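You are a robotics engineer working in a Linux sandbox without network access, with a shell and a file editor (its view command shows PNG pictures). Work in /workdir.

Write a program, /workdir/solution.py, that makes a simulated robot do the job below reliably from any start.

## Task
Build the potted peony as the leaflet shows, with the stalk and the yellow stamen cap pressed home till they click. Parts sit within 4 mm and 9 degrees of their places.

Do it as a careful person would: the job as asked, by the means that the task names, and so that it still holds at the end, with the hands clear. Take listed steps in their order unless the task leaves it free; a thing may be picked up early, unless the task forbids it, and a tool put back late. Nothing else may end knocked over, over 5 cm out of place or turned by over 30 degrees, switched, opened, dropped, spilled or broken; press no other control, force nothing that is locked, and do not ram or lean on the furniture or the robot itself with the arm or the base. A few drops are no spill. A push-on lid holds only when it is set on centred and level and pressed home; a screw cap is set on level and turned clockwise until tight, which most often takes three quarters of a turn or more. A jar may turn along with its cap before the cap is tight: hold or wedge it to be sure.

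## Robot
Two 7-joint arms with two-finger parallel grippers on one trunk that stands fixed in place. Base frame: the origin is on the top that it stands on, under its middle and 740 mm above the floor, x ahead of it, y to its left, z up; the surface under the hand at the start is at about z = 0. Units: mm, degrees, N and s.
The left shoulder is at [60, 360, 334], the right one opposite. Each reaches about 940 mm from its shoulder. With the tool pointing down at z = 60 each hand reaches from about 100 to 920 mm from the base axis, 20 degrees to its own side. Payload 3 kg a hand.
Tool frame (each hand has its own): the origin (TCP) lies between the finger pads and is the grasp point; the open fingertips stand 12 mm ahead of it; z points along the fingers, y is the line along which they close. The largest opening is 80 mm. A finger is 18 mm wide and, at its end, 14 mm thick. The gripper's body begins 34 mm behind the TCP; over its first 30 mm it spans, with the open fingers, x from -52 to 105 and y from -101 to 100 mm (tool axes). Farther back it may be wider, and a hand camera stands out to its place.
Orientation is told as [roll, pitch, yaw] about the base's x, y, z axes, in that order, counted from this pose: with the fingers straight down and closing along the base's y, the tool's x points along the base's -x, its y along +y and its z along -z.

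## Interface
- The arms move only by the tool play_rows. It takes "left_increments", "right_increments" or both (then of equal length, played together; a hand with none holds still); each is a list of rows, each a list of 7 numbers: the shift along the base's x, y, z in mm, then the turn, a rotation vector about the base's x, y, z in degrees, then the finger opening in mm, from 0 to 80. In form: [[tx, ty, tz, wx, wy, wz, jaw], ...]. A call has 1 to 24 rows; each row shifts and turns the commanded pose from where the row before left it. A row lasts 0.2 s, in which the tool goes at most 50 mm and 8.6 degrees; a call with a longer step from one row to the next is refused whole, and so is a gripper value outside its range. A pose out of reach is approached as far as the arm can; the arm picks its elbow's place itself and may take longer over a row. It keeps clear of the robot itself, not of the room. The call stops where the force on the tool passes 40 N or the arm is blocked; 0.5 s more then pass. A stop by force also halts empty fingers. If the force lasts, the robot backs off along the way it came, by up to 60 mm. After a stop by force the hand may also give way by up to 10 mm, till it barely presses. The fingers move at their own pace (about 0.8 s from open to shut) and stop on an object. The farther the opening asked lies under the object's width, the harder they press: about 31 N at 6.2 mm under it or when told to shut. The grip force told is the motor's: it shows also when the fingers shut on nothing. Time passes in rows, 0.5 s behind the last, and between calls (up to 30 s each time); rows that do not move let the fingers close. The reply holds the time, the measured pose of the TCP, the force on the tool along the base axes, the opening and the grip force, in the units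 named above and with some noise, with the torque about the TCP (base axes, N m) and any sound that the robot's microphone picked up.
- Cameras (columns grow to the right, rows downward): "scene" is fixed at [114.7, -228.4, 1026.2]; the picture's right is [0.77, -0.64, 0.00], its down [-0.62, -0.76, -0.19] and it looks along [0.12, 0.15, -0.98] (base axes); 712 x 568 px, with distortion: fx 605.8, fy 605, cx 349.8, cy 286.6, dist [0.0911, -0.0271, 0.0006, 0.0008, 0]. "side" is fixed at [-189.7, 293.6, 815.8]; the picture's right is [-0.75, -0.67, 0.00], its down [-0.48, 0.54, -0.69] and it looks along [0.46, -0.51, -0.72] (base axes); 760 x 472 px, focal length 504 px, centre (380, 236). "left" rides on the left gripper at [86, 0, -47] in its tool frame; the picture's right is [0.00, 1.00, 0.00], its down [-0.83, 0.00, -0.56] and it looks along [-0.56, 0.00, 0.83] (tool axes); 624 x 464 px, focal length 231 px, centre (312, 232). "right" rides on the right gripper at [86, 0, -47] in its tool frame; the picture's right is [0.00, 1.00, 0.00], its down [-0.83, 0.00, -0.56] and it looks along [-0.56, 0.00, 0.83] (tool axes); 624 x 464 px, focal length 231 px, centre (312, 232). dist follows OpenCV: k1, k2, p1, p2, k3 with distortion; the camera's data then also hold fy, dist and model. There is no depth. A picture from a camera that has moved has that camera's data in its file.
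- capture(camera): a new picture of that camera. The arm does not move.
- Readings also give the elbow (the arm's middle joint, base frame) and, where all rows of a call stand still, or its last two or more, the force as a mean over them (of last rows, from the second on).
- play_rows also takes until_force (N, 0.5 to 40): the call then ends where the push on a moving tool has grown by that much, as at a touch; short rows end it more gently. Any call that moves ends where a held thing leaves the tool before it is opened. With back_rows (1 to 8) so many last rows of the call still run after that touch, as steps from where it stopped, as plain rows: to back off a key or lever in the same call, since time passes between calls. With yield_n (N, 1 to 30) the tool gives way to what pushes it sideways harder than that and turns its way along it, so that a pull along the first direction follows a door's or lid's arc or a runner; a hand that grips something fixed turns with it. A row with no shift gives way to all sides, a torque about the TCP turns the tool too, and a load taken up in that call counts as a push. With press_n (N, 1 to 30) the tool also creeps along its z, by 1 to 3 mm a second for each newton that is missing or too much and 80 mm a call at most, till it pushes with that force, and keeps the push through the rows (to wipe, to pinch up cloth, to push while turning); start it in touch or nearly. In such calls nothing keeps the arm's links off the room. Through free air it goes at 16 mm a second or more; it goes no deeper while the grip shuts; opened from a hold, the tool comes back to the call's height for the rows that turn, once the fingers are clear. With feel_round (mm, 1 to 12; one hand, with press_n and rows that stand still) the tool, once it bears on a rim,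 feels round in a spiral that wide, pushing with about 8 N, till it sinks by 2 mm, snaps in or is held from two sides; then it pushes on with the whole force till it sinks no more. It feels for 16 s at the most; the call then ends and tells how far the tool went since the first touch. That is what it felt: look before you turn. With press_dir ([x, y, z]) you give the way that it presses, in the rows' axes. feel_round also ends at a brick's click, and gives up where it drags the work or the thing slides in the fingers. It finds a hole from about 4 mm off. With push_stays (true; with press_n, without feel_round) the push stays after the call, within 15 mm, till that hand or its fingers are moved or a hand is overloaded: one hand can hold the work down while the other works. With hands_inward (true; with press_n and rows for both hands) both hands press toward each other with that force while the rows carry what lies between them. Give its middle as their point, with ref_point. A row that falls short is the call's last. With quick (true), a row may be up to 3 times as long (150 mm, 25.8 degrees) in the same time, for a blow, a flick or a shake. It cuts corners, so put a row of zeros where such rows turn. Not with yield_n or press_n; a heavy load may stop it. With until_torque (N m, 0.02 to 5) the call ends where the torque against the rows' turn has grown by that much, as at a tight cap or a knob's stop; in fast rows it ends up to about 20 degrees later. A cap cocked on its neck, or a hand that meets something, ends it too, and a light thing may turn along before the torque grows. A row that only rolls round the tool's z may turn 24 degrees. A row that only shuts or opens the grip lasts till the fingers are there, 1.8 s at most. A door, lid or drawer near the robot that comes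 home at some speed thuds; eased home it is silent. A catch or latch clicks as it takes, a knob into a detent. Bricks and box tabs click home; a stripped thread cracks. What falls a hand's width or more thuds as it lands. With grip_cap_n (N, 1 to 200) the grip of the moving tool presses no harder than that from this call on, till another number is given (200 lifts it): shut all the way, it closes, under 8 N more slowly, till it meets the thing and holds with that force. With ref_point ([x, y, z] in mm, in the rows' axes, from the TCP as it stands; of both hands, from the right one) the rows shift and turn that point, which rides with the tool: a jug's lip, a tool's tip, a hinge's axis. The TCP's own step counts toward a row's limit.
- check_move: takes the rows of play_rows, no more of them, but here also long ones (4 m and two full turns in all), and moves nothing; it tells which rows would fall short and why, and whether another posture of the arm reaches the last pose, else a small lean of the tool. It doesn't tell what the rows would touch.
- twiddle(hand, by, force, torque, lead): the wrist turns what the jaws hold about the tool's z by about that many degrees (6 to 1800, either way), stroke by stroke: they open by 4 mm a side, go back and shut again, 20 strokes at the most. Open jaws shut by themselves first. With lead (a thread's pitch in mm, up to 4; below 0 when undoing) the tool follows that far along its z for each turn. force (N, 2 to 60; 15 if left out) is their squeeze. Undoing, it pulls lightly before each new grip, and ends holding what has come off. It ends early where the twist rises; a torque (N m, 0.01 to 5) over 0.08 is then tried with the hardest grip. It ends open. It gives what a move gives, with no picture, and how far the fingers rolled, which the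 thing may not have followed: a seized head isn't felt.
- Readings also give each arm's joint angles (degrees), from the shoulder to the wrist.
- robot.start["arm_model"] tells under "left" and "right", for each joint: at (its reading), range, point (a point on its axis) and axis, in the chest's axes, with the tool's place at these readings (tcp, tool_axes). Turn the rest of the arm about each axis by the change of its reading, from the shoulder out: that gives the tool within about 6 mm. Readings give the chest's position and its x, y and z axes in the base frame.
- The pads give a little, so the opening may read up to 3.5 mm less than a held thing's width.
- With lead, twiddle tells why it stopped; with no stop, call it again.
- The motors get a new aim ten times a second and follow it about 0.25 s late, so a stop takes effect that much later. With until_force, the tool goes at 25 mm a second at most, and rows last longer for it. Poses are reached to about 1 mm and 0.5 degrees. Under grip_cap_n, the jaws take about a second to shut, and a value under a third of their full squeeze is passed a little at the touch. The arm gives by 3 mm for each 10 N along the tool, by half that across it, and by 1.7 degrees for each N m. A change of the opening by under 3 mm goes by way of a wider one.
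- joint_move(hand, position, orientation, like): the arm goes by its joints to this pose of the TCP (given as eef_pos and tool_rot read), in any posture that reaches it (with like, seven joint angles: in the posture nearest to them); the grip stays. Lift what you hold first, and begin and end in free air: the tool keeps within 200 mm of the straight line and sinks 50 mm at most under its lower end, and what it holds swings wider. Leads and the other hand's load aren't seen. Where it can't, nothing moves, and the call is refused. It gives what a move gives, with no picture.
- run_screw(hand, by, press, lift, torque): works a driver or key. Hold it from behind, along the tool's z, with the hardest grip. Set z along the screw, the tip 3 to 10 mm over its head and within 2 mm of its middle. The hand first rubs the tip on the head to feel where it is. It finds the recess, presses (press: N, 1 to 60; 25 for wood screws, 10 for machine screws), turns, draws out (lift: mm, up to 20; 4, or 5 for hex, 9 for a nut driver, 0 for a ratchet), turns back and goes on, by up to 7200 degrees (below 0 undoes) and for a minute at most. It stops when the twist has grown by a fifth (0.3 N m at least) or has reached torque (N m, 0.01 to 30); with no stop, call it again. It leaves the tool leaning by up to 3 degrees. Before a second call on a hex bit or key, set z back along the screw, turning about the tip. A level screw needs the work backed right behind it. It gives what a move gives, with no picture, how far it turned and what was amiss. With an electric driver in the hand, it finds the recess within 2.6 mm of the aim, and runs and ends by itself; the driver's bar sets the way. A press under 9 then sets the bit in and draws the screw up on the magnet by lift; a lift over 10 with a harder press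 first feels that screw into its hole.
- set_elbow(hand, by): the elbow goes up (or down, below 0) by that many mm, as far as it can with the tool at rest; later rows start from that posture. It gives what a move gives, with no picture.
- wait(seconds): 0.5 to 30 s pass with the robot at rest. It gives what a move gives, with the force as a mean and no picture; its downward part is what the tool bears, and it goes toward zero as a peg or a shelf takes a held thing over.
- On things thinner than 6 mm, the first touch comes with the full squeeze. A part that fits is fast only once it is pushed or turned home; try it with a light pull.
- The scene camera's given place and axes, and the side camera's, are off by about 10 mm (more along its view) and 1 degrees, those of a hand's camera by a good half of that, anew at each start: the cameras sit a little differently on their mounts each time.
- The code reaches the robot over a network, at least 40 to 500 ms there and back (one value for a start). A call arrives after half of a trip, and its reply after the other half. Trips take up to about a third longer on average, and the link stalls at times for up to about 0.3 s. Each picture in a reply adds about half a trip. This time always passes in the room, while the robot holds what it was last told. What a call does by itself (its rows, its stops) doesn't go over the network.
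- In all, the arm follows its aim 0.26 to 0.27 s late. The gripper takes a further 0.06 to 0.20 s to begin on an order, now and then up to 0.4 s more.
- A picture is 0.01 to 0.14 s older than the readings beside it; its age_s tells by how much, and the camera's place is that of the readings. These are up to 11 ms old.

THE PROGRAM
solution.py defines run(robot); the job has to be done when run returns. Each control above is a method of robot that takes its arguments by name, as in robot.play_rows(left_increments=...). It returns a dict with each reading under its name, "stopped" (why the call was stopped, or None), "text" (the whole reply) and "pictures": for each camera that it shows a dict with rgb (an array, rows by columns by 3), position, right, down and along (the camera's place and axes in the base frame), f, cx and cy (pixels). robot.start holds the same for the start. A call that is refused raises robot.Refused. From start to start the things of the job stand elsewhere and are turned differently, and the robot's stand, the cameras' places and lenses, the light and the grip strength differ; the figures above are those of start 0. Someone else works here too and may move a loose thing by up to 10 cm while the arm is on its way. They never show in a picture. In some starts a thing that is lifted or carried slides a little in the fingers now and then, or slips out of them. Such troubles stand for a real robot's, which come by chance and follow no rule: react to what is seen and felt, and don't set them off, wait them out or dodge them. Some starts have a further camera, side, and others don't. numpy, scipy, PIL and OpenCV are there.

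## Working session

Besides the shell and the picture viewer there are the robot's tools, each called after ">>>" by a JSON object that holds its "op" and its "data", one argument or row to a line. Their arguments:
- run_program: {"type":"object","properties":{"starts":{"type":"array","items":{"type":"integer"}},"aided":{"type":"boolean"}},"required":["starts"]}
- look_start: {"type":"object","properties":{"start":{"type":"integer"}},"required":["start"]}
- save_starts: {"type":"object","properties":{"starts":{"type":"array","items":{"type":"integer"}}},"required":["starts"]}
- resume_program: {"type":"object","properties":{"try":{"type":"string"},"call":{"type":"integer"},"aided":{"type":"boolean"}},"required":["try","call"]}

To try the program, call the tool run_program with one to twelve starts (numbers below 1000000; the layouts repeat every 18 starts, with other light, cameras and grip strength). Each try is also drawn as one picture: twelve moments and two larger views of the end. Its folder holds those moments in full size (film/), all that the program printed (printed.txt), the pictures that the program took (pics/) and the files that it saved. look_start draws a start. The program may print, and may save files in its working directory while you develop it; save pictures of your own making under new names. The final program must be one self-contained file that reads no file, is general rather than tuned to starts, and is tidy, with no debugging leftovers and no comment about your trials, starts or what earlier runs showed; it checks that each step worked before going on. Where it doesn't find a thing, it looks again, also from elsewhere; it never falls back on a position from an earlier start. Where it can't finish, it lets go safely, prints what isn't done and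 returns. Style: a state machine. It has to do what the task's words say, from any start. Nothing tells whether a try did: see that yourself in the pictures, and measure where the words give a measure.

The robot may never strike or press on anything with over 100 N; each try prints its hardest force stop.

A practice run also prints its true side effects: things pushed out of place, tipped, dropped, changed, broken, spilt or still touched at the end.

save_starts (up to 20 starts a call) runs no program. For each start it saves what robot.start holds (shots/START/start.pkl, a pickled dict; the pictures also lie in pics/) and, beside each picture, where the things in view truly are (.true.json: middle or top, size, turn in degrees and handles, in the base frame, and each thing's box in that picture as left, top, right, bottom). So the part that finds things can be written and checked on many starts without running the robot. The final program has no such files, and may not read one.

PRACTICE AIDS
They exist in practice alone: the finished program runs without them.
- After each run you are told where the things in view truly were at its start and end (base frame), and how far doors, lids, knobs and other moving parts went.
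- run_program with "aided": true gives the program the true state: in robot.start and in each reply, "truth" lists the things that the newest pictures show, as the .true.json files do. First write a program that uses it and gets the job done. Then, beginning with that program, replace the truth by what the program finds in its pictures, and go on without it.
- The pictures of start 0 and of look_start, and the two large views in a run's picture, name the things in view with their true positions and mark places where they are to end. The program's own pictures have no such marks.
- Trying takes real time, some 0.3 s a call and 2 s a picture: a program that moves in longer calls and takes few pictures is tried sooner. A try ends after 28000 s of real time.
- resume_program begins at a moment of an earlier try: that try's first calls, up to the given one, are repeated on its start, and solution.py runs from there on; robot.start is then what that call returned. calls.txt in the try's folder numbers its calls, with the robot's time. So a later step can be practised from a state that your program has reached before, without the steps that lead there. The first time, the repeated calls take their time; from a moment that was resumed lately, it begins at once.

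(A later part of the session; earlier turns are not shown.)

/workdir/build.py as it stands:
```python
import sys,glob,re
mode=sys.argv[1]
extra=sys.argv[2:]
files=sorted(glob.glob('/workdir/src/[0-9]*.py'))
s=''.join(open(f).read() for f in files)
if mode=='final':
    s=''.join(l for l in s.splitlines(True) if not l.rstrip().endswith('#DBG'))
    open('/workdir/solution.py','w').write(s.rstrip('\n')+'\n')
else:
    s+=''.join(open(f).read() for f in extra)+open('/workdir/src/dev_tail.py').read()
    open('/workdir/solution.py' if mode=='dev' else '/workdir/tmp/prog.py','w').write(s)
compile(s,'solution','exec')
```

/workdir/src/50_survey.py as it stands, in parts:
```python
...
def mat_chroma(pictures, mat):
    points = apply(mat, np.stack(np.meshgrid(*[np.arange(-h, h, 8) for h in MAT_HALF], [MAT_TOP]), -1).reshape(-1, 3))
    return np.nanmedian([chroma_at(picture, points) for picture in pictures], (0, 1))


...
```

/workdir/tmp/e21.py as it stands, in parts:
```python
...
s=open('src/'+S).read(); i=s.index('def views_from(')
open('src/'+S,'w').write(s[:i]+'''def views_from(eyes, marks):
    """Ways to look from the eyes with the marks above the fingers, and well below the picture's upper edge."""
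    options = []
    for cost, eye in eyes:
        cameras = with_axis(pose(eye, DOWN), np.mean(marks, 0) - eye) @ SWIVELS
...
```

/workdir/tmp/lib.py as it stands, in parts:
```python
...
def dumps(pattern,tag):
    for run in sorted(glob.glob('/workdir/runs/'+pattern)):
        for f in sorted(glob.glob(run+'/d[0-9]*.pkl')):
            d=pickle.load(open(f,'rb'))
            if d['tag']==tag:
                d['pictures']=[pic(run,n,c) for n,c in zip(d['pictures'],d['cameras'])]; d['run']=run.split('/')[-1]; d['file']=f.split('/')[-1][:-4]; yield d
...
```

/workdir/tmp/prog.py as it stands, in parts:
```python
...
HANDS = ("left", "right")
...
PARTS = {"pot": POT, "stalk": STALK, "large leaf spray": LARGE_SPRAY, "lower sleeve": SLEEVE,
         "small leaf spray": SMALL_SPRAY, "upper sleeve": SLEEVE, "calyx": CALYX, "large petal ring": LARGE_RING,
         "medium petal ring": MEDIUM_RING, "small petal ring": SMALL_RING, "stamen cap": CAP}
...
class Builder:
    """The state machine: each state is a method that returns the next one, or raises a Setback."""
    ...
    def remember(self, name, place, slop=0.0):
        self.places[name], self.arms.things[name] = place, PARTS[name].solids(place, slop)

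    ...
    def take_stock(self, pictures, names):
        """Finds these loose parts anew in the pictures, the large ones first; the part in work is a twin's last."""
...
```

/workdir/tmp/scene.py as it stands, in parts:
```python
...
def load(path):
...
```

```bash
cd /workdir && sed -n 400,800p src/60_builder.py
```

```text
        arms.way_out[hand] = [far]
        self.check_hold()
        arms.slide(hand, near)
        arms.slide(hand, down, 2, until_force=TOUCH)
        self.let_go()
        self.remember(self.name, option.detail, 7)
        arms.way_out[hand] = list(option.onward)
        arms.draw_back(hand)

    def grasp(self, hand, options, place):
        """Brings the fingers round the part in the first of these ways that works, and shuts them."""
        arms = self.arms
        arms.set_jaws(hand, max((option.opening for option in options), default=arms.jaws[hand]))
        option = arms.travel(hand, options)
        arms.set_jaws(hand, option.opening)
        arms.rest(hand)
        shape = overturned(place) and self.kind.underside or self.kind.shape
        if not shape.still_at(arms.capture(hand), place):
            raise Setback("it has moved")
        far, near, taken = option.path
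        arms.way_out[hand] = [far]
        arms.settle(hand, near)
        arms.way_out[hand] = [near, far]
        stopped = arms.slide(hand, taken, 5, until_force=TOUCH)
        if np.linalg.norm(difference(arms.tool(hand), taken)[0]) > 3:
            raise Setback(f"the fingers did not get round it: {stopped}")
        arms.shut(hand, option.detail)
        dbg("  shut", arms.opening(hand), option.detail.width, difference(taken, arms.tool(hand))[0], angle_between(taken[:3, 2], -Z))  #DBG
        if not option.detail.fits(arms.opening(hand)):
            arms.set_jaws(hand, option.opening)
            raise Setback("the fingers did not shut on it")
        self.forget(self.name)
        return option

    # states

    def get_bearings(self):
        """Finds the mat, calibrates the hand cameras on the table and the leaflet, and takes stock of the parts."""
        arms = self.arms
        arms.room = unknown_room()
        pictures = [arms.look(hand, arms.ranked(hand, first_views(hand))) for hand in HANDS]
        self.mat = find_mat(pictures)
        arms.room = table_and_mat(self.mat) + furniture(self.mat) + unseen_parts(self.mat)
        pictures += self.look_round(HANDS, TABLE_VIEWS + LEAFLET_VIEWS)
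        arms.mount_error = calibrate(pictures)
        for picture in pictures:
            picture.camera = picture.tool @ LENS @ arms.mount_error[picture.hand]
        self.mat = find_mat(pictures)
        arms.room = table_and_mat(self.mat) + furniture(self.mat)
        self.casts = {hand: mat_chroma([p for p in pictures if p.hand == hand], self.mat) for hand in HANDS}
        dbg_dump("survey", pictures=pictures, mat=self.mat)  #DBG
        self.take_stock(pictures, self.todo)
        return self.find

    def survey(self):
        """Looks over the whole table again for the parts that are still loose."""
        pictures = self.look_round(HANDS, TABLE_VIEWS)
        dbg_dump("resurvey", pictures=pictures, mat=self.mat, places=self.places, todo=self.todo)  #DBG
        self.take_stock(pictures, self.todo)
        if self.name in self.places:
            self.released = False
            return self.find
        if self.kind is POT:
            raise Setback("it is nowhere to be seen")
        return self.next_part if self.early else self.check

    def find(self):
        """Measures from close by how the next part lies."""
        if self.name not in self.places:
            return self.survey
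        place, kind = self.places[self.name], self.kind
        self.hand = next(self.hands_from(HANDS[bool(place[1, 3] < 0)]))
        foot = kind.middle(place) * [1, 1, 0] + level_under(self.mat, kind.middle(place)) * Z
        height = 8 if lies(place) else kind.shape.core.points[0, 2]
        pictures = self.look_closely(self.hand, pose(foot + height * Z), (52, 63), [self.name])
        found = locate(kind, pictures, place, foot)
        if found is not None and kind is CAP:
            found = way_round(pictures + self.look_along(found) if lies(found) else pictures, found)
        dbg_dump("find", pictures=pictures, name=self.name, guess=place, found=found)  #DBG
        if found is None:
            self.take_stock(pictures, [self.name])
            if self.setbacks % 2:
                self.forget(self.name)
            raise Setback("it is not where it was seen")
        self.remember(self.name, at_rest(kind, found))
        if kind is not POT:
            can_wait = self.early and (overturned(found) or self.stays_in_reach([self.places[self.name]]))
            return self.next_part if can_wait else self.pick
        return self.level_pot if tilt_of(found) > LEVEL and self.setbacks < TRIES / 2 else self.next_part

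    def level_pot(self):
        """Pushes a pot that leans on the mat's edge onto the mat or off it, with the fingers low on its wall."""
        pot, others, options = self.plant, self.arms.standing_round(["pot"]), []
        overhang = np.clip(MAT_TOP / np.tan(np.radians(tilt_of(pot))), 25, 66)
        for (turned, push), swerve in itertools.product([(180, overhang - 8), (0, 74 - overhang)], (0, 20, -20, 40, -40)):
            frame = pose((*pot[:2, 3], MAT_TOP + 22)) @ turn(Z, azimuth_of(pot[:3, 2]) + turned + swerve)
            way = push / np.cos(np.radians(swerve))
            room = others.clearances(apply(frame, [way * X]), 50.0)
            for lean, roll in itertools.product((18, 25, 35), (0.0, 90.0, 180.0, 270.0)):
                opening, reach = (0.0, 51) if roll % 180 else (30.0, 43)
                slant = turn(Y, -float(lean)) @ pose(rotation=DOWN) @ turn(Z, roll) @ pose(-FINGERTIP * Z)
                path = [frame @ pose((x - reach) * X) @ slant for x in (-35, -28, way)]
                cost = way / 3 - room / 2 + abs(swerve) / 3 - turned / 4 + reach
                options += [Option(cost, path, opening, detail=way * frame[:3, 0])] * int(room > 0)
        if not self.push("pot", options):
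            raise Setback("there is no room to push it level")
        return self.find

    def look_ahead(self):
        """Has a part looked at now if the plant, by the time that the part is wanted, may keep the hands from it."""
        if self.name not in self.places:
            return self.next_part
        kind, place = self.kind, self.places[self.name]
        middle = kind.middle(place) * [1, 1, 0] + MAT_TOP * Z
        guesses = [pose(middle, place[:3, :3])]
        guesses += [on_its_side(kind, middle + kind.radius * Z, azimuth) for azimuth in (0, 60, 120)] * kind.rolls
        return self.next_part if self.stays_in_reach(guesses) else self.find

    def pick(self):
        """Takes the part with a grip in which it can be threaded or, failing that, moved to a better place."""
        arms, place, nearest = self.arms, self.places[self.name], self.hand
        for takings in self.good_takings, self.righting_takings, self.takings, self.cramped_takings:
            for self.hand in self.hands_from(nearest):
                try:
                    option = self.grasp(self.hand, takings(self.hand, place), place)
                except Refusal:
                    continue
                self.hold(option.detail)
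                self.putting_back = Option(250, option.path, option.opening, option.path[-2::-1], place)
                arms.way_out[self.hand] = list(option.onward) or arms.way_out[self.hand]
                arms.draw_back(self.hand)
                self.check_hold()
                return self.deliver
        return self.make_room

    def make_room(self):
        """Pushes a part that neither hand can get at into the open, or else a neighbour or the plant away from it."""
        part = self.kind.middle(self.places[self.name])
        gaps = {name: np.linalg.norm((PARTS[name].middle(place) - part)[:2]) - PARTS[name].radius - 50 * (name == "pot")
                for name, place in self.places.items() if name not in ("stalk", *self.built[1:])}
        for name in sorted(gaps, key=lambda n: (n != self.name, gaps[n])):
            if gaps[name] < 70 and self.setbacks < TRIES and self.push(name, self.pushings(name)):
                return self.find
        raise Setback("neither hand can get at it")

    def deliver(self):
        """Decides where the held part goes."""
        if self.grip.by_the_foot and self.kind.underside:
            return self.hand_over
        stuck = self.setbacks % 5 == 4 and self.kind is not STALK
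        return self.move_aside if self.early or self.grip.by_the_foot or stuck else self.carry

    def hand_over(self):
        """Holds an overturned part out to the other hand, which takes it from its top side."""
        arms, giver, taker, shape = self.arms, self.hand, OTHER[self.hand], self.kind.shape
        arms.park(taker)
        *arms.way_out[giver], held_out = arms.travel(giver, arms.ranked(giver, meetings(giver, self.grip))).path
        arms.slide(giver, held_out)
        self.check_hold()
        place = arms.tool(giver) @ inverse(self.grip.held)
        pictures = self.look_closely(taker, place @ pose(shape.core.points[0] * Z), (52, 63), [])
        place = shape.fit(pictures, turned_about(place, 0, leanings(24, 12)), (8, 8, 8))
        dbg_dump("meet", pictures=pictures, name=self.name, guess=arms.tool(giver) @ inverse(self.grip.held), found=place)  #DBG
        if place is None:
            raise Setback("it is not to be made out in the hand")
        self.remember(self.name, place)
        arms.load[giver] = np.zeros((0, 4))
        try:
            grips = [replace(grip, taken=grip.held) for grip in self.kind.grips]
            option = self.grasp(taker, self.good_takings(taker, place, grips) or self.takings(taker, place, grips), place)
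        finally:
            self.forget(self.name)
            self.hold(self.grip)
        self.let_go()
        self.hand, self.putting_back = taker, None
        self.hold(option.detail)
        arms.draw_back(giver)
        arms.draw_back(taker)
        self.check_hold()
        return self.deliver

    def move_aside(self):
        """Puts the part down so that it can be taken with a better grip."""
        self.arms.park(OTHER[self.hand])
        options = self.puttings()
        load, self.arms.load[self.hand] = self.arms.load[self.hand], np.zeros((0, 4))
        better = (o for o in options if not lies(o.detail) or self.righting_takings(self.hand, o.detail)
                  or self.good_takings(self.hand, o.detail))
        better = list(itertools.islice(better, 4))
        self.arms.load[self.hand] = load
        self.put_down(better or options)
        self.setbacks += 1
        return self.next_part if self.early else self.find if self.setbacks < TRIES else self.finish

    def carry(self):
        """Brings the part over the plant."""
        arms = self.arms
        arms.park(OTHER[self.hand])
        options = self.threadings(self.hand, self.grip)
        if not options:
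            return self.move_aside
        option = arms.travel(self.hand, options)
        arms.rest(self.hand)
        self.check_hold()
        arms.claim(self.hand, option.path + option.onward)
        return self.aim

    def aim(self):
        """The other hand measures the held part and what it is to meet, in the same two pictures if it can."""
        arms, kind, looker, core = self.arms, self.kind, OTHER[self.hand], self.held_shape().core.points
        part = arms.tool(self.hand) @ inverse(self.grip.held)
        centre, mouth = apply(part, core[0] * Z), apply(self.plant, mouth_height(kind) * Z)
        holder, body = arms.spheres(self.hand, loaded=False), Solids(kind.solids(part, 2))
        eyes, steep_eyes = [[(cost + 80 * (1 - share), eye) for cost, eye in eyes_round(pose(centre), np.add(kind.sight, rise))
                             if (share := share_in_sight(eye, apply(part, core), holder)) > 0.35] for rise in (0, 12)]
        on_both = [(cost, eye) for cost, eye in eyes
                   if line_is_free(eye, mouth, body) and share_in_sight(eye, mouth[None], holder)]
        pictures = self.look_twice(looker, on_both, [centre, mouth])
        self.check_hold()
        plant = guide_for(self.name).fit(pictures, [self.plant], (15, 15, 3), 0.3)
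        if plant is None:
            dbg_aim(self, pictures, part, None, plant)  #DBG
            self.move_plant(seek_plant(pictures, self.plant, self.built), 0)
            raise Setback("the plant is not where it was seen")
        found = self.in_hand(pictures)
        while found is None and len(pictures) < 4:
            pictures = self.look_again(looker, pictures, steep_eyes + [(cost + 8, eye) for cost, eye in eyes], [centre])
            self.check_hold()
            found = self.in_hand(pictures)
        dbg_aim(self, pictures, part, found, plant)  #DBG
        self.move_plant(plant, mouth_height(kind))
        if found is None:
            raise Setback("it is not to be made out in the hand")
        self.hold(replace(self.grip, held=inverse(found) @ arms.tool(self.hand)))
        if angle_between(found[:3, 2], part[:3, 2]) > 15:
            raise Setback("it has swung in the fingers")
        return self.thread

    def thread(self):
        """Lines the part up, and lowers it gently as far as the hand has room."""
        arms, hand = self.arms, self.hand
        arms.claim(hand, None)
        level = with_axis(arms.tool(hand) @ inverse(self.grip.held), self.plant[:3, 2])
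        spin = azimuth_of((inverse(self.plant) @ level)[:3, 0])
        if self.kind is SMALL_SPRAY:
            spin = min(self.spins(), key=lambda s: angle_between(heading(s), heading(spin)))
        frame = self.plant @ turn(Z, spin)
        for depth in threading_depths(self.name):
            option = threading(0, self.name, frame, self.grip, depth)
            if arms.can_slide(hand, [arms.tool(hand), *option.path, *option.onward], self.grip.opening):
                break
        else:
            raise Setback("the hand has no room to thread it")
        over, threaded = option.path
        arms.slide(hand, over)
        arms.way_out[hand] = [over]
        arms.settle(hand, between(over, threaded, (HOVER - 6) / (HOVER + depth)))
        self.check_hold()
        home = mouth_height(self.kind) - seat_height(self.name)
        goal = shifted(threaded, -2 * frame[:3, 2]) if depth == home else threaded
        arms.clicked = False
        stopped = arms.slide(hand, goal, 2.5, until_force=TOUCH)
        reached = depth - difference(threaded, arms.tool(hand))[0] @ frame[:3, 2]
        dbg("  threaded", depth, reached, arms.reply[hand + "_force"], arms.opening(hand))  #DBG
        if self.kind in (STALK, CAP) and stopped and reached > 2.5 and not arms.clicked:
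            arms.slide(hand, goal, 2, until_force=PRESS)
        elif reached < min(depth, 10) - 2:
            raise Setback("it did not go on")
        self.check_hold()
        if self.kind is STALK and not arms.clicked:
            raise Setback("it did not click")
        arms.way_out[hand] = list(option.onward)
        self.remember(self.name, frame @ pose(seat_height(self.name) * Z))
        return self.release

    def release(self):
        self.released = True
        self.let_go()
        self.arms.rest(self.hand)
        self.arms.draw_back(self.hand)
        return self.check

    def check(self):
        """Makes sure that the part sits in its place on the plant."""
        kind, seat = self.kind, self.plant @ pose(seat_height(self.name) * Z)
        core = pose(kind.shape.core.points[0] * Z)
        pictures = self.look_closely(next(self.hands_from(OTHER[self.hand])), seat @ core, kind.sight, [self.name, "stalk"])
        found = kind.shape.fit(pictures, [seat], (12, 12, 4) if kind is STALK else (4, 4, 8))
        dbg_dump("check", pictures=pictures, name=self.name, guess=seat, found=found)  #DBG
        if found is None:
            raise Setback("it is not seen in its place")
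        dbg("  seat", apply(inverse(seat), found[:3, 3]), angle_between(found[:3, 2], seat[:3, 2]), azimuth_of(found[:3, 0]))  #DBG
        if kind is STALK:
            self.move_plant(found @ pose(-SOCKET_FLOOR * Z), TIP_HEIGHT)
            seat = self.plant @ pose(SOCKET_FLOOR * Z)
        self.remember(self.name, seat @ turn(Z, azimuth_of((inverse(seat) @ found)[:3, 0])))
        off, _ = difference(seat @ core, found @ core)
        stands_proud = kind is CAP and not (self.presses and self.arms.clicked and off[2] < 1.3)
        if (stands_proud or self.arms.popped) and self.presses < 3:
            return self.press_home
        if np.linalg.norm(off) > 4 or angle_between(found[:3, 2], seat[:3, 2]) > 9:
            raise Setback("it does not sit in its place")
        if kind is CAP and not self.arms.clicked:
            raise Setback("it did not click")
        return self.next_part

    def press_home(self):
        """Pushes with the shut fingers on the cap, or on a stalk that has come loose."""
        arms = self.arms
        top = FINGERTIP + (seat_height(self.name) + CAP.length if self.kind is CAP else TIP_HEIGHT)
        paths = [[self.plant @ turn(Z, spin) @ pose((top + height) * Z, DOWN) for height in (APPROACH, -10)]
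                 for spin in np.arange(0, 360, 30.0)]
        hand = self.hand = next(self.hands_from(self.hand))
        arms.set_jaws(hand, 0)
        options = arms.ranked(hand, [Option(0, path, 0) for path in paths], ["stalk", self.name, self.built[-1]])
        over, pressed = arms.travel(hand, options).path
        arms.way_out[hand] = [over]
        arms.settle(hand, between(over, pressed, 0.6))
        self.presses, arms.popped = self.presses + 1, False
        for force in PRESS, HARD_PRESS:
            arms.slide(hand, pressed, 2, until_force=force)
            dbg("  pressed", difference(pressed, arms.tool(hand))[0], arms.reply[hand + "_force"])  #DBG
        arms.draw_back(hand)
        return self.check

    def next_part(self):
        if (self.early or self.todo).pop(0) == "pot":
            self.early = self.todo[2:]
        self.released = False
        self.setbacks = self.presses = 0
        self.arms.start_afresh()
        return self.look_ahead if self.early else self.find if self.todo else self.finish

    def recover(self):
        """Gets the hand clear and takes the step up again, with a growing liking for other ways to do it."""
        self.setbacks += 1
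        self.arms.whim = 5.0 * self.setbacks
        self.arms.claim(self.hand, None)
        if self.setbacks > TRIES + 3:
            return self.give_up
        if self.grip and not self.holds_part():
            self.let_go()
        for hand in HANDS:
            self.arms.draw_back(hand)
        if self.setbacks > TRIES or not self.todo:
            return self.finish
        if not self.casts:
            return self.get_bearings
        if self.released:
            return self.check if self.setbacks % 3 else self.survey
        if self.grip:
            return self.deliver
        return self.next_part if self.early and self.setbacks > 4 else self.find

    def finish(self):
        """Puts down what is still held, and draws both hands away."""
        if self.grip:
            self.put_down(self.puttings())
        for hand in HANDS:
            self.arms.park(hand)
        print("Not done: " + ", ".join(self.todo) if self.todo else "The peony is built.")
        return None

    def give_up(self):
        """With no way left to plan, lowers what is still held till it touches, and lets go of it there."""
        if self.grip:
            tool = self.arms.tool(self.hand)
            self.arms.slide(self.hand, shifted(tool, -tool[2, 3] * Z), 4, until_force=TOUCH)
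            self.let_go()
            self.arms.slide(self.hand, tool, 5, until_force=BUMP)
        print("Not done:", ", ".join(self.todo) or "drawing the hands back")
        return None


def run(robot):
    Builder(robot).run()
```

```bash
cd /workdir && cat src/dev_tail.py src/dev_probe.py; cat tmp/lib.py tmp/scene.py tmp/ed.py; ls runs/028_start54 | head -80
```

```text
# ---- development only
import pickle, time, os
np.set_printoptions(suppress=True, precision=2, linewidth=200)
_state = {"n": 0, "robot": None, "truth": {}}


def _fmt(a):
    if isinstance(a, (float, np.floating)): return "%.2f" % a
    if isinstance(a, np.ndarray) and a.shape == (4, 4): return "%s z%s" % (np.round(a[:3, 3], 1), np.array2string(a[:3, 2], precision=3))
    return str(a)


def dbg(*a):
    r = _state["robot"]
    print("[%s c%s]" % (r.time if r else "", r.calls if r else ""), *[_fmt(x) for x in a], flush=True)


def dbg_picture(p):
    _state["n"] += 1
    p.number = _state["n"]
    r = _state["robot"]
    if r is None or not r.save: return
    d = {k: v for k, v in p.__dict__.items() if k != "rgb"}
    d["png"] = cv2.imencode(".png", p.rgb)[1]
    d["truth"] = r.truth
    pickle.dump(d, open("p%03d.pkl" % p.number, "wb"))


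def dbg_dump(tag, **k):
    r = _state["robot"]
    if r is None or not r.save: return
    _state["d"] = _state.get("d", 0) + 1
    k["tag"] = tag
    if "pictures" in k:
        k["cameras"] = [p.camera for p in k["pictures"]]
        k["pictures"] = [p.number for p in k["pictures"]]
    k["truth"] = list(_state["truth"].values())
    pickle.dump(k, open("d%03d.pkl" % _state["d"], "wb"))


def dbg_joints(hand, goal, got, refused=False):
    if _state["robot"].save:
        open("moves.txt", "a").write(" ".join([hand, str(int(refused))] + ["%.1f" % x for x in np.r_[_state["from"], goal, got]]) + "\n")
    if refused: dbg("refused", hand, _state["from"].round(), goal.round())
    elif np.abs(goal - got).max() > 15: dbg("joints off", hand, goal, got - goal)


class Spy:
    def __init__(s, robot, save=True):
        s.r, s.start, s.Refused, s.time, s.calls, s.truth, s.save = robot, robot.start, robot.Refused, 0, 0, robot.start.get("truth"), save
        s.keep(s.truth)

    def keep(s, truth):
        seen = {}
        for t in truth or []:
            seen.setdefault(t["name"], []).append(t)
        for n, ts in seen.items():
            for t in ts:
                key = (n, tuple(t["centre"])) if n in ("stem sleeve", "folded teal t-shirt") else n
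                _state["truth"][key] = t

    def __getattr__(s, name):
        def call(**k):
            s.calls += 1
            o = getattr(s.r, name)(**k)
            s.time = o.get("time", s.time)
            if name == "capture": s.truth = o.get("truth"); s.keep(s.truth)
            if o.get("heard"): dbg("heard", o["heard"])
            if o.get("stopped") and "as much as was asked" not in o["stopped"]: dbg("STOPPED", name, o["stopped"][:70], [(o[h + "_eef_pos"], o[h + "_opening"]) for h in HANDS if h + " hand" in o["stopped"]], o.get("hardest press of base, trunk or arm so far"))
            return o
        return call


_run = run


def run(robot):
    _state["robot"] = Spy(robot)
    t = time.process_time()
    try:
        _run(_state["robot"])
    finally:
        dbg("cpu", time.process_time() - t, "pictures", _state["n"], "MB", __import__("resource").getrusage(0).ru_maxrss // 1024)


def dbg_fit(shape, pictures, poses, best, total, count):
    _state["fit"] = (total / np.maximum(count, 1), count)
    if _state["robot"] is not None:
        t, c = agreement(shape.whole, pictures, np.array(poses))
        dbg("  fit", [p.number for p in pictures], total / np.maximum(count, 1), count, (t - .3 * c).round(), best)


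TRUE_NAMES = {"pot": "weighted pot", "stalk": "flower stalk", "lower sleeve": "stem sleeve", "upper sleeve": "stem sleeve"}


def dbg_state(b, state):
    _state["s"] = _state.get("s", 0) + 1
    dbg(state.__name__, (b.early + b.todo)[:1], b.hand, "s%d cpu %.0f" % (_state["s"], time.process_time()))
    plain = lambda v: {"grip": vars(v)} if isinstance(v, Grip) else {"option": vars(v)} if isinstance(v, Option) else v
    d = dict(b={k: plain(v) for k, v in vars(b).items() if k != "arms" and not callable(v)}, state=state.__name__,
             arms={k: v for k, v in vars(b.arms).items() if k in ("jaws", "mount_error", "load", "claimed", "whim", "trail", "self_room")},
             things={n: [vars(s) for s in ss] for n, ss in b.arms.things.items()},
             reply={k: v for k, v in b.arms.reply.items() if k.startswith(("left_", "right_"))})
    if _state["robot"].save: pickle.dump(d, open("s%03d.pkl" % _state["s"], "wb"))
    elif _state.get("folder"): pickle.dump(d, open(_state["folder"] + "/s%03d.pkl" % _state["s"], "wb"))


def dbg_aim(b, pictures, part, found, plant):
    dbg_dump("aim", pictures=pictures, name=b.name, guess=part, found=found, plant=plant, plant_guess=b.plant, tool=b.arms.tool(b.hand))
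    dbg("  eyes", [(round(azimuth_of(p.eye - part[:3, 3])), round(np.linalg.norm(p.eye - part[:3, 3]))) for p in pictures])
    if found is not None:
        h = inverse(found) @ b.arms.tool(b.hand); g = b.grip.held
        dbg("  in hand", inverse(b.arms.tool(b.hand))[:3, :3] @ (found[:3, 3] - part[:3, 3]), "tilt", angle_between(found[:3, 2], part[:3, 2]),
            "tcp r,h", np.hypot(*h[:2, 3]), h[2, 3], "lean", angle_between(h[:3, 2], -Z), "was", angle_between(g[:3, 2], -Z))
    if plant is not None:
        dbg("  plant", apply(plant, 246 * Z) - apply(b.plant, 246 * Z), apply(plant, 246 * Z))


def dbg_slide(arms, hand, goal):
    _state["slide"] = arms.posture(hand), arms.tool(hand)


def dbg_slid(arms, hand):
    if "slide" not in _state: return
    q, t = _state.pop("slide")
    f = arms.kinematics[hand].follow(q, along([t, arms.tool(hand)]))
    if f is None or np.abs(f[-1] - arms.posture(hand)).max() > 4: dbg("  drift", hand, q.round(), None if f is None else (f[-1] - q).round(), (arms.posture(hand) - q).round())


def probe_flip(robot, names):
    b = Builder(robot); arms = b.arms
    b.get_bearings(); b.find(); b.todo.pop(0)
    b.stays_in_reach = lambda p: False
    def steps(state, until):
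        for _ in range(16):
            if state is None or state.__name__ in until: return state
            try:
                dbg_state(b, state); was, state = state.__name__, state()
                if was == "find" and state.__name__ == "next_part": state = b.pick
            except Setback as e:
                print(b.name, e); state = b.recover; b.setbacks = min(b.setbacks, 2)
    for name in names:
      try:
        b.early = [name]; b.setbacks = 0; kind = b.kind
        if steps(b.find, ["deliver", "finish", "next_part"]).__name__ != "deliver": continue
        giver, taker = b.hand, OTHER[b.hand]; arms.park(taker)
        places = [(c + h / 2 + (180 - abs(t)) / 2, pose(s + h * Z) @ turn(Z, float(a)) @ turn(Y, float(t)) @ turn(Z, az - azimuth_of(b.grip.held[:3, 3])))
                  for c, s in b.free_spots()[:8] for a in range(0, 360, 30) for h in (55, 70, 100, 130, 160) for t in (-110, -125, -140, -155, 110, 125, 140, 155) for az in (0., 90.)]
        o = arms.travel(giver, arms.ranked(giver, [Option(c, [p @ b.grip.held], detail=p) for c, p in places]))
        dbg("drop from", o.detail)
        b.let_go(); arms.set_jaws(giver, 80); arms.rest(giver, 3); b.remember(name, pose((*o.detail[:2, 3], 8)), 15)
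        dbg("now overturned")
        b.setbacks = 0
        steps(b.find, ["next_part", "finish"])
        if b.grip: b.put_down(b.puttings())
      except Setback as e:
        print("probe", name, e)
        if b.grip and not b.holds_part(): b.let_go()
        if b.grip: return


def run(robot):
    x = np.dot([t for t in robot.truth if t["name"] == "leaflet"][0]["centre"], [1, 10, 0])
    probe_flip(robot, MODES[min(MODES, key=lambda k: abs(k - x))])


MODES = {728: ["large petal ring", "medium petal ring"], 252: ["calyx", "stamen cap", "lower sleeve"], 625: ["small petal ring", "large leaf spray"], 1625: ["medium petal ring", "small petal ring"]}
import sys,glob,pickle,time,subprocess
sys.path[:0]=['/workdir/tmp']
from mont import mont
exec(''.join(open(f).read() for f in sorted(glob.glob('/workdir/src/[0-9]*.py')))+'\nif "run" not in globals(): run=None\n'+open('/workdir/src/dev_tail.py').read())
def pic(run,n,camera=None):
    d=pickle.load(open(f'{run}/p{n:03d}.pkl','rb')); p=Picture.__new__(Picture); p.__dict__.update(d); p.rgb=cv2.imdecode(d['png'],1)
    if camera is not None: p.camera=camera
    return p
def dumps(pattern,tag):
    for run in sorted(glob.glob('/workdir/runs/'+pattern)):
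        for f in sorted(glob.glob(run+'/d[0-9]*.pkl')):
            d=pickle.load(open(f,'rb'))
            if d['tag']==tag:
                d['pictures']=[pic(run,n,c) for n,c in zip(d['pictures'],d['cameras'])]; d['run']=run.split('/')[-1]; d['file']=f.split('/')[-1][:-4]; yield d
def label(im,t):
    im=np.ascontiguousarray(im); cv2.putText(im,t,(3,13),0,.42,(0,255,255),1); return im
def zoom(p,X,half=22,size=240,gamma=.7):
    uv=p.project(np.array(X,float)); r=half*p.focal/apply(inverse(p.camera),X)[2]
    M=np.array([[2*r/size,0,uv[0]-r],[0,2*r/size,uv[1]-r]])
    im=cv2.warpAffine(p.rgb[:,:,::-1],M,(size,size),flags=cv2.INTER_CUBIC|cv2.WARP_INVERSE_MAP)
    return (255*(im/255.)**gamma).astype(np.uint8),(lambda q:(q-uv+r)*size/(2*r))
def save(ims,cols,name='a'): cv2.imwrite(f'/workdir/tmp/{name}.png',mont(ims,cols))
def overlay(p,outline,P,half=22,size=240,X=None,text=''):
    X=apply(P,outline.points[0]*Z) if X is None else X
    im,m=zoom(p,X,half,size); im=np.ascontiguousarray(im)
    _,px,_,sh=outline.seen(p,P[None])
    for q in m(px[0][sh[0]]): cv2.circle(im,(int(q[0]*4),int(q[1]*4)),3,(255,0,255) if outline.__dict__.get('c') is None else (0,255,255),-1,shift=2)
    return label(im,text)
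def tpose(t,h):
    c=np.array(t['centre'],float)
    if 'spray' in t['name']: c-=heading(t['yaw'])*(17 if 'large' in t['name'] else 12)
    c[2]=t['foot_top_z'][0]
    return pose(c)@turn(Z,float(t['yaw']))
"""a builder in a made-up state, on the kinematic stand-in"""
import sys,time,numpy as np
sys.path.insert(0,'/workdir/tmp')
from fake import make
P={}; exec(open('/workdir/tmp/prog.py').read(),P); globals().update({k:v for k,v in P.items() if not k.startswith('__')})
def scene(name,pot,mat=(365,0)):
    f=make(P,17); P['_state']['robot']=spy=Spy(f,save=False); b=Builder(spy); b.mat=pose((*mat,0)); b.casts={1:1}
    b.arms.room=table_and_mat(b.mat)+furniture(b.mat)
    b.todo=list(PARTS)[list(PARTS).index(name):]
    b.remember('pot',pose(pot))
    for n in b.built[1:]: b.remember(n,b.plant@pose(seat_height(n)*Z))
    for h in HANDS: b.arms.park(h)
    return b
def load(path):
    import pickle
    d=pickle.load(open(path,'rb')); f=make(P,17); P['_state']['robot']=spy=Spy(f,save=False); b=Builder(spy)
    for k,v in d['b'].items(): setattr(b,k,Grip(**v['grip']) if isinstance(v,dict) and 'grip' in v else Option(**v['option']) if isinstance(v,dict) and 'option' in v else v)
    for k,v in d['arms'].items(): setattr(b.arms,k,v)
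    b.arms.things={n:[Solid(**s) for s in ss] for n,ss in d['things'].items()}
    b.arms.room=table_and_mat(b.mat)+furniture(b.mat)
    for h in HANDS: f.q[h]=np.array(d['reply'][h+'_joint angles']); f.op[h]=d['reply'][h+'_opening']
    if "pot" in b.places: b.remember("pot",b.plant)
    b.arms.reply=f.reply(); print('state',d['state'],[b.name],b.hand,'setbacks',b.setbacks)
    return b
def why(b,hand,options,ignore=()):
    from collections import Counter
    pl=Planner(b.arms,hand); S=Solids(b.arms.solids(ignore)); out=Counter(); best={}
    named=[('stand',s) for s in robot_stand()]+[('room%d'%i,s) for i,s in enumerate(b.arms.room)]+[(n,s) for n,ss in b.arms.things.items() for s in ss]
    def culprit(tools,sp,ign):
        c=sp[:,:3]@np.array(tools)[:,:3,:3].transpose(0,2,1)+np.array(tools)[:,None,:3,3]
        return min([(sphere_clearances(pl.robot,c,sp[:,3]).min(),'otherarm')]+[(Solids([s]).clearances(c,sp[:,3]).min(),n) for n,s in named if n not in ign])
    for o in options:
        steps=along(o.path); loaded=b.arms.on_tool(hand,o.opening)
        g=pl.hand_gaps(steps,hand_balls(o.opening),S).min() if steps else 45
        if g<SNUG: k='slide:'+culprit(steps,hand_balls(o.opening),ignore)[1]
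        elif (g:=pl.hand_gaps(o.path[:1],loaded,pl.solids)[0])<(5 if steps else VIEW_ROOM): k='start:'+culprit(o.path[:1],loaded,())[1]
        elif not len(ps:=pl.arm.solutions(o.path[0])): k='noIK'
        elif (g:=pl.gaps(ps,loaded,pl.solids).max())<4: k='armgap'
        elif pl.with_posture(o,S) is None: k='glide'
        else: k='OK'
        out[k]+=1; best[k]=max(best.get(k,-99),g)
        if k=='armgap' and g>-8:
            q=ps[pl.gaps(ps,loaded,pl.solids).argmax()]; c,r,l=pl.arm.body(q,loaded); m=l>=2; print('      armgap %.1f'%g,q.round(),'solids %.0f other %.0f'%(pl.solids.clearances(c[:,m],r[m]+ARM_ROOM*(l[m]<7))[0],sphere_clearances(pl.robot,c[:,m],r[m])[0])) if out[k]%5==1 else 0
    print('  ',hand,len(options),{k:(v,round(float(best[k]),1)) for k,v in out.items()})
def why_pick(b):
    r=b.arms.ranked
    for h in HANDS:
        b.arms.park(OTHER[h]); b.arms.ranked=lambda hand,options,ignore=(),enough=10: why(b,hand,options,ignore)
        b.takings(h,b.places[b.name]); b.arms.ranked=r
def sub(f,a,b,n=1):
    f='/workdir/src/'+f; s=open(f).read(); assert s.count(a)>=1,(f,a); open(f,'w').write(s.replace(a,b) if n==0 else s.replace(a,b,n))
def cut(f,a,b,new):
    f='/workdir/src/'+f; s=open(f).read(); i=s.index(a); j=s.index(b,i) if b else len(s); open(f,'w').write(s[:i]+new+s[j:])
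calls.txt
d001.pkl
d002.pkl
d003.pkl
d004.pkl
d005.pkl
d006.pkl
d007.pkl
d008.pkl
d009.pkl
d010.pkl
d011.pkl
d012.pkl
d013.pkl
d014.pkl
d015.pkl
d016.pkl
d017.pkl
d018.pkl
d019.pkl
d020.pkl
d021.pkl
d022.pkl
d023.pkl
d024.pkl
d025.pkl
d026.pkl
d027.pkl
d028.pkl
d029.pkl
d030.pkl
d031.pkl
d032.pkl
d033.pkl
d034.pkl
d035.pkl
film
film.png
moves.txt
p001.pkl
p002.pkl
p003.pkl
p004.pkl
p005.pkl
p006.pkl
p007.pkl
p008.pkl
p009.pkl
p010.pkl
p011.pkl
p012.pkl
p013.pkl
p014.pkl
p015.pkl
p016.pkl
p017.pkl
p018.pkl
p019.pkl
p020.pkl
p021.pkl
p022.pkl
p023.pkl
p024.pkl
p025.pkl
p026.pkl
p027.pkl
p028.pkl
p029.pkl
p030.pkl
p031.pkl
p032.pkl
p033.pkl
p034.pkl
p035.pkl
p036.pkl
p037.pkl
p038.pkl
p039.pkl
p040.pkl
p041.pkl
```

```bash
cd /workdir && cat > tmp/t_stock.py <<'EOF'
import sys
exec(open('/workdir/tmp/lib.py').read())
dbg=lambda *a:None
class FakeArms: 
    def __init__(s): s.things={}
def builder(mat,pictures):
    b=Builder.__new__(Builder); b.arms=FakeArms(); b.todo=list(PARTS); b.early=[]; b.mat=mat; b.places={}; b.setbacks=0
    b.casts={h:mat_chroma([p for p in pictures if p.hand==h],mat) for h in HANDS}
    return b
for pat in sys.argv[1:]:
  for d in dumps(pat,'survey'):
    b=builder(d['mat'],d['pictures']); t=time.time(); b.take_stock(d['pictures'],b.todo)
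    old=pickle.load(open('/workdir/runs/'+d['run']+'/s002.pkl','rb'))['b']['places']
    out=[]
    for n in PARTS:
        if n not in b.places: out.append(n+' MISSING'); continue
        cands=[old[m] for m in old if PARTS[m] is PARTS[n]]
        e=min(np.linalg.norm(b.places[n][:2,3]-c[:2,3]) for c in cands)
        if e>4: out.append('%s %.0f'%(n,e))
    print(d['run'],'%.1fs'%(time.time()-t),out)
    casts=b.casts
    for r in dumps(d['run'],'resurvey'):
        for sb in (0,1):
            b=builder(r['mat'],d['pictures']); b.todo=r['todo']; b.setbacks=sb
            for n,p in r['places'].items(): b.remember(n,p)
            b.take_stock(r['pictures'],b.todo)
            print('   ',r['file'],sb,b.name,{n:b.places[n][:3,3].round().tolist() if n in b.places else None for n in b.todo})
EOF
OMP_NUM_THREADS=1 timeout 560 python3 tmp/t_stock.py '028_*' '023_*' 2>&1 | cut -c1-260
```

```text
028_start48 18.7s []
028_start54 18.9s []
    d026 0 medium petal ring {'medium petal ring': [166.0, 96.0, 4.0], 'small petal ring': [84.0, -154.0, 4.0], 'stamen cap': [112.0, 232.0, 4.0]}
    d026 1 medium petal ring {'medium petal ring': [166.0, 96.0, 4.0], 'small petal ring': [84.0, -154.0, 4.0], 'stamen cap': [112.0, 232.0, 4.0]}
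    d028 0 medium petal ring {'medium petal ring': [430.0, 50.0, 4.0], 'small petal ring': [84.0, -154.0, 4.0], 'stamen cap': [112.0, 232.0, 4.0]}
    d028 1 medium petal ring {'medium petal ring': [430.0, 50.0, 4.0], 'small petal ring': [84.0, -154.0, 4.0], 'stamen cap': [112.0, 232.0, 4.0]}
    d033 0 small petal ring {'small petal ring': [400.0, 246.0, 4.0], 'stamen cap': [112.0, 232.0, 4.0]}
    d033 1 small petal ring {'small petal ring': [400.0, 246.0, 4.0], 'stamen cap': [112.0, 232.0, 4.0]}
028_start58 17.0s []
    d009 0 large leaf spray {'large leaf spray': [310.0, 266.0, 4.0], 'lower sleeve': [260.0, 196.0, 4.0], 'small leaf spray': [66.0, 210.0, 4.0], 'upper sleeve': [108.0, -12.0, 4.0], 'calyx': [186.0, 140.0, 4.0], 'large petal ring': [346.0, -156.0, 4.0], 'med
    d009 1 large leaf spray {'large leaf spray': [310.0, 266.0, 4.0], 'lower sleeve': [260.0, 196.0, 4.0], 'small leaf spray': [66.0, 210.0, 4.0], 'upper sleeve': [108.0, -12.0, 4.0], 'calyx': [186.0, 140.0, 4.0], 'large petal ring': [346.0, -156.0, 4.0], 'med
028_start69 16.6s []
    d039 0 stamen cap {'stamen cap': [358.0, -248.0, 4.0]}
    d039 1 stamen cap {'stamen cap': [358.0, -248.0, 4.0]}
023_start40 16.7s []
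023_start42 17.4s ['stamen cap MISSING']
    d011 0 lower sleeve {'lower sleeve': [168.0, 74.0, 4.0], 'small leaf spray': [278.0, 338.0, 4.0], 'upper sleeve': [280.0, -152.0, 4.0], 'calyx': [174.0, 242.0, 4.0], 'large petal ring': [436.0, -40.0, 4.0], 'medium petal ring': [172.0, -208.0, 4.0], 'small
    d011 1 lower sleeve {'lower sleeve': [168.0, 74.0, 4.0], 'small leaf spray': [278.0, 338.0, 4.0], 'upper sleeve': [280.0, -152.0, 4.0], 'calyx': [174.0, 242.0, 4.0], 'large petal ring': [436.0, -40.0, 4.0], 'medium petal ring': [172.0, -208.0, 4.0], 'small
    d036 0 stamen cap {'stamen cap': [220.0, -212.0, 4.0]}
    d036 1 stamen cap {'stamen cap': [220.0, -212.0, 4.0]}
023_start46 18.0s []
023_start47 17.2s []
023_start48 15.9s []
023_start49 13.5s []
023_start50 17.6s []
023_start52 17.2s []
023_start53 16.9s []
```

```bash
cd /workdir && grep -n -E 'spot|^[^[]' runs/023_start42/printed.txt | head -40 | cut -c1-170; grep -n -E 'spot|^[^[]' runs/028_start54/printed.txt | tail -22 | cut -c1-170; grep -h "mat " runs/028_start54/printed.txt | head -3
```

```text
5:[83.7 c62]   spot green 44 0.88 [448.  94.]
6:[83.7 c62]   spot green 71.50 0.92 [430. 296.]
7:[83.7 c62]   spot pale 52.50 0.59 [436. -40.]
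8:[83.7 c62]   spot green 52 0.90 [278. 338.]
9:[83.7 c62]   spot pink 42.75 0.82 [ 174. -208.]
10:[83.7 c62]   spot green 4 0.28 None
11:[83.7 c62]   spot pink 27.75 0.89 [248.  84.]
12:[83.7 c62]   spot green 26.60 0.73 [176. 242.]
13:[83.7 c62]   spot yellow 8 0.28 None
14:[83.7 c62]   spot green 7 0.94 [444. 184.]
15:[83.7 c62]   spot green 7 0.67 [168.  74.]
88:[407.0 c203]   spot green 7 0.28 None
89:lower sleeve: it is not where it was seen
93:[448.9 c231]   spot pale 52.50 0.61 [436. -40.]
94:[448.9 c231]   spot green 52 0.92 [278. 338.]
95:[448.9 c231]   spot pink 42.75 0.82 [ 172. -208.]
96:[448.9 c231]   spot pink 27.75 0.89 [248.  84.]
97:[448.9 c231]   spot green 26.60 0.70 [174. 242.]
98:[448.9 c231]   spot yellow 8 0.69 [ 598. -144.]
99:[448.9 c231]   spot green 7 0.83 [ 280. -152.]
100:[448.9 c231]   spot green 7 0.64 [168.  74.]
229:medium petal ring: the hand has no room to thread it
281:[1245.2 c634]   spot yellow 8 0.32 [ 244. -200.]
282:stamen cap: it is not where it was seen
287:[1299.0 c668]   spot yellow 8 0.92 [ 220. -212.]
326:The peony is built.
213:medium petal ring: the right arm was stopped on its way: stopped (right hand): the held thing left the tool; the commanded pose is now the measured one
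217:[1061.0 c510]   spot pink 42.75 0.55 [166.  96.]
218:[1061.0 c510]   spot pink 27.75 0.79 [  84. -154.]
219:[1061.0 c510]   spot yellow 8 1.00 [112. 232.]
230:medium petal ring: the left arm was stopped on its way: stopped (left hand): the held thing left the tool; the commanded pose is now the measured one
234:[1165.8 c566]   spot pink 42.75 0.88 [430.  50.]
235:[1165.8 c566]   spot pink 27.75 0.81 [  84. -154.]
236:[1165.8 c566]   spot yellow 8 0.99 [112. 232.]
270:small petal ring: the right arm was stopped on its way: stopped (right hand): the held thing left the tool; the commanded pose is now the measured one
274:[1396.4 c683]   spot pink 27.75 0.45 [400. 240.]
275:[1396.4 c683]   spot yellow 8 0.99 [112. 232.]
283:small petal ring: the fingers did not shut on it
290:small petal ring: neither hand can get at it
293:small petal ring: no free way for the arm
296:small petal ring: no free way for the arm
299:small petal ring: no free way for the arm
302:small petal ring: no free way for the arm
305:small petal ring: no free way for the arm
308:small petal ring: no free way for the arm
311:small petal ring: no free way for the arm
314:small petal ring: no free way for the arm
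317:Not done: small petal ring, stamen cap
[10.8 c7] mat 0.38 [315.  -52.5   0. ] z[0. 0. 1.] 0.00
[91.2 c59] mat 0.44 [315. -50.   0.] z[0. 0. 1.] 0.00
```

```bash
cd /workdir && cp -r src tmp/src_030 && python3 build.py dev
```

```text
(no output)
```

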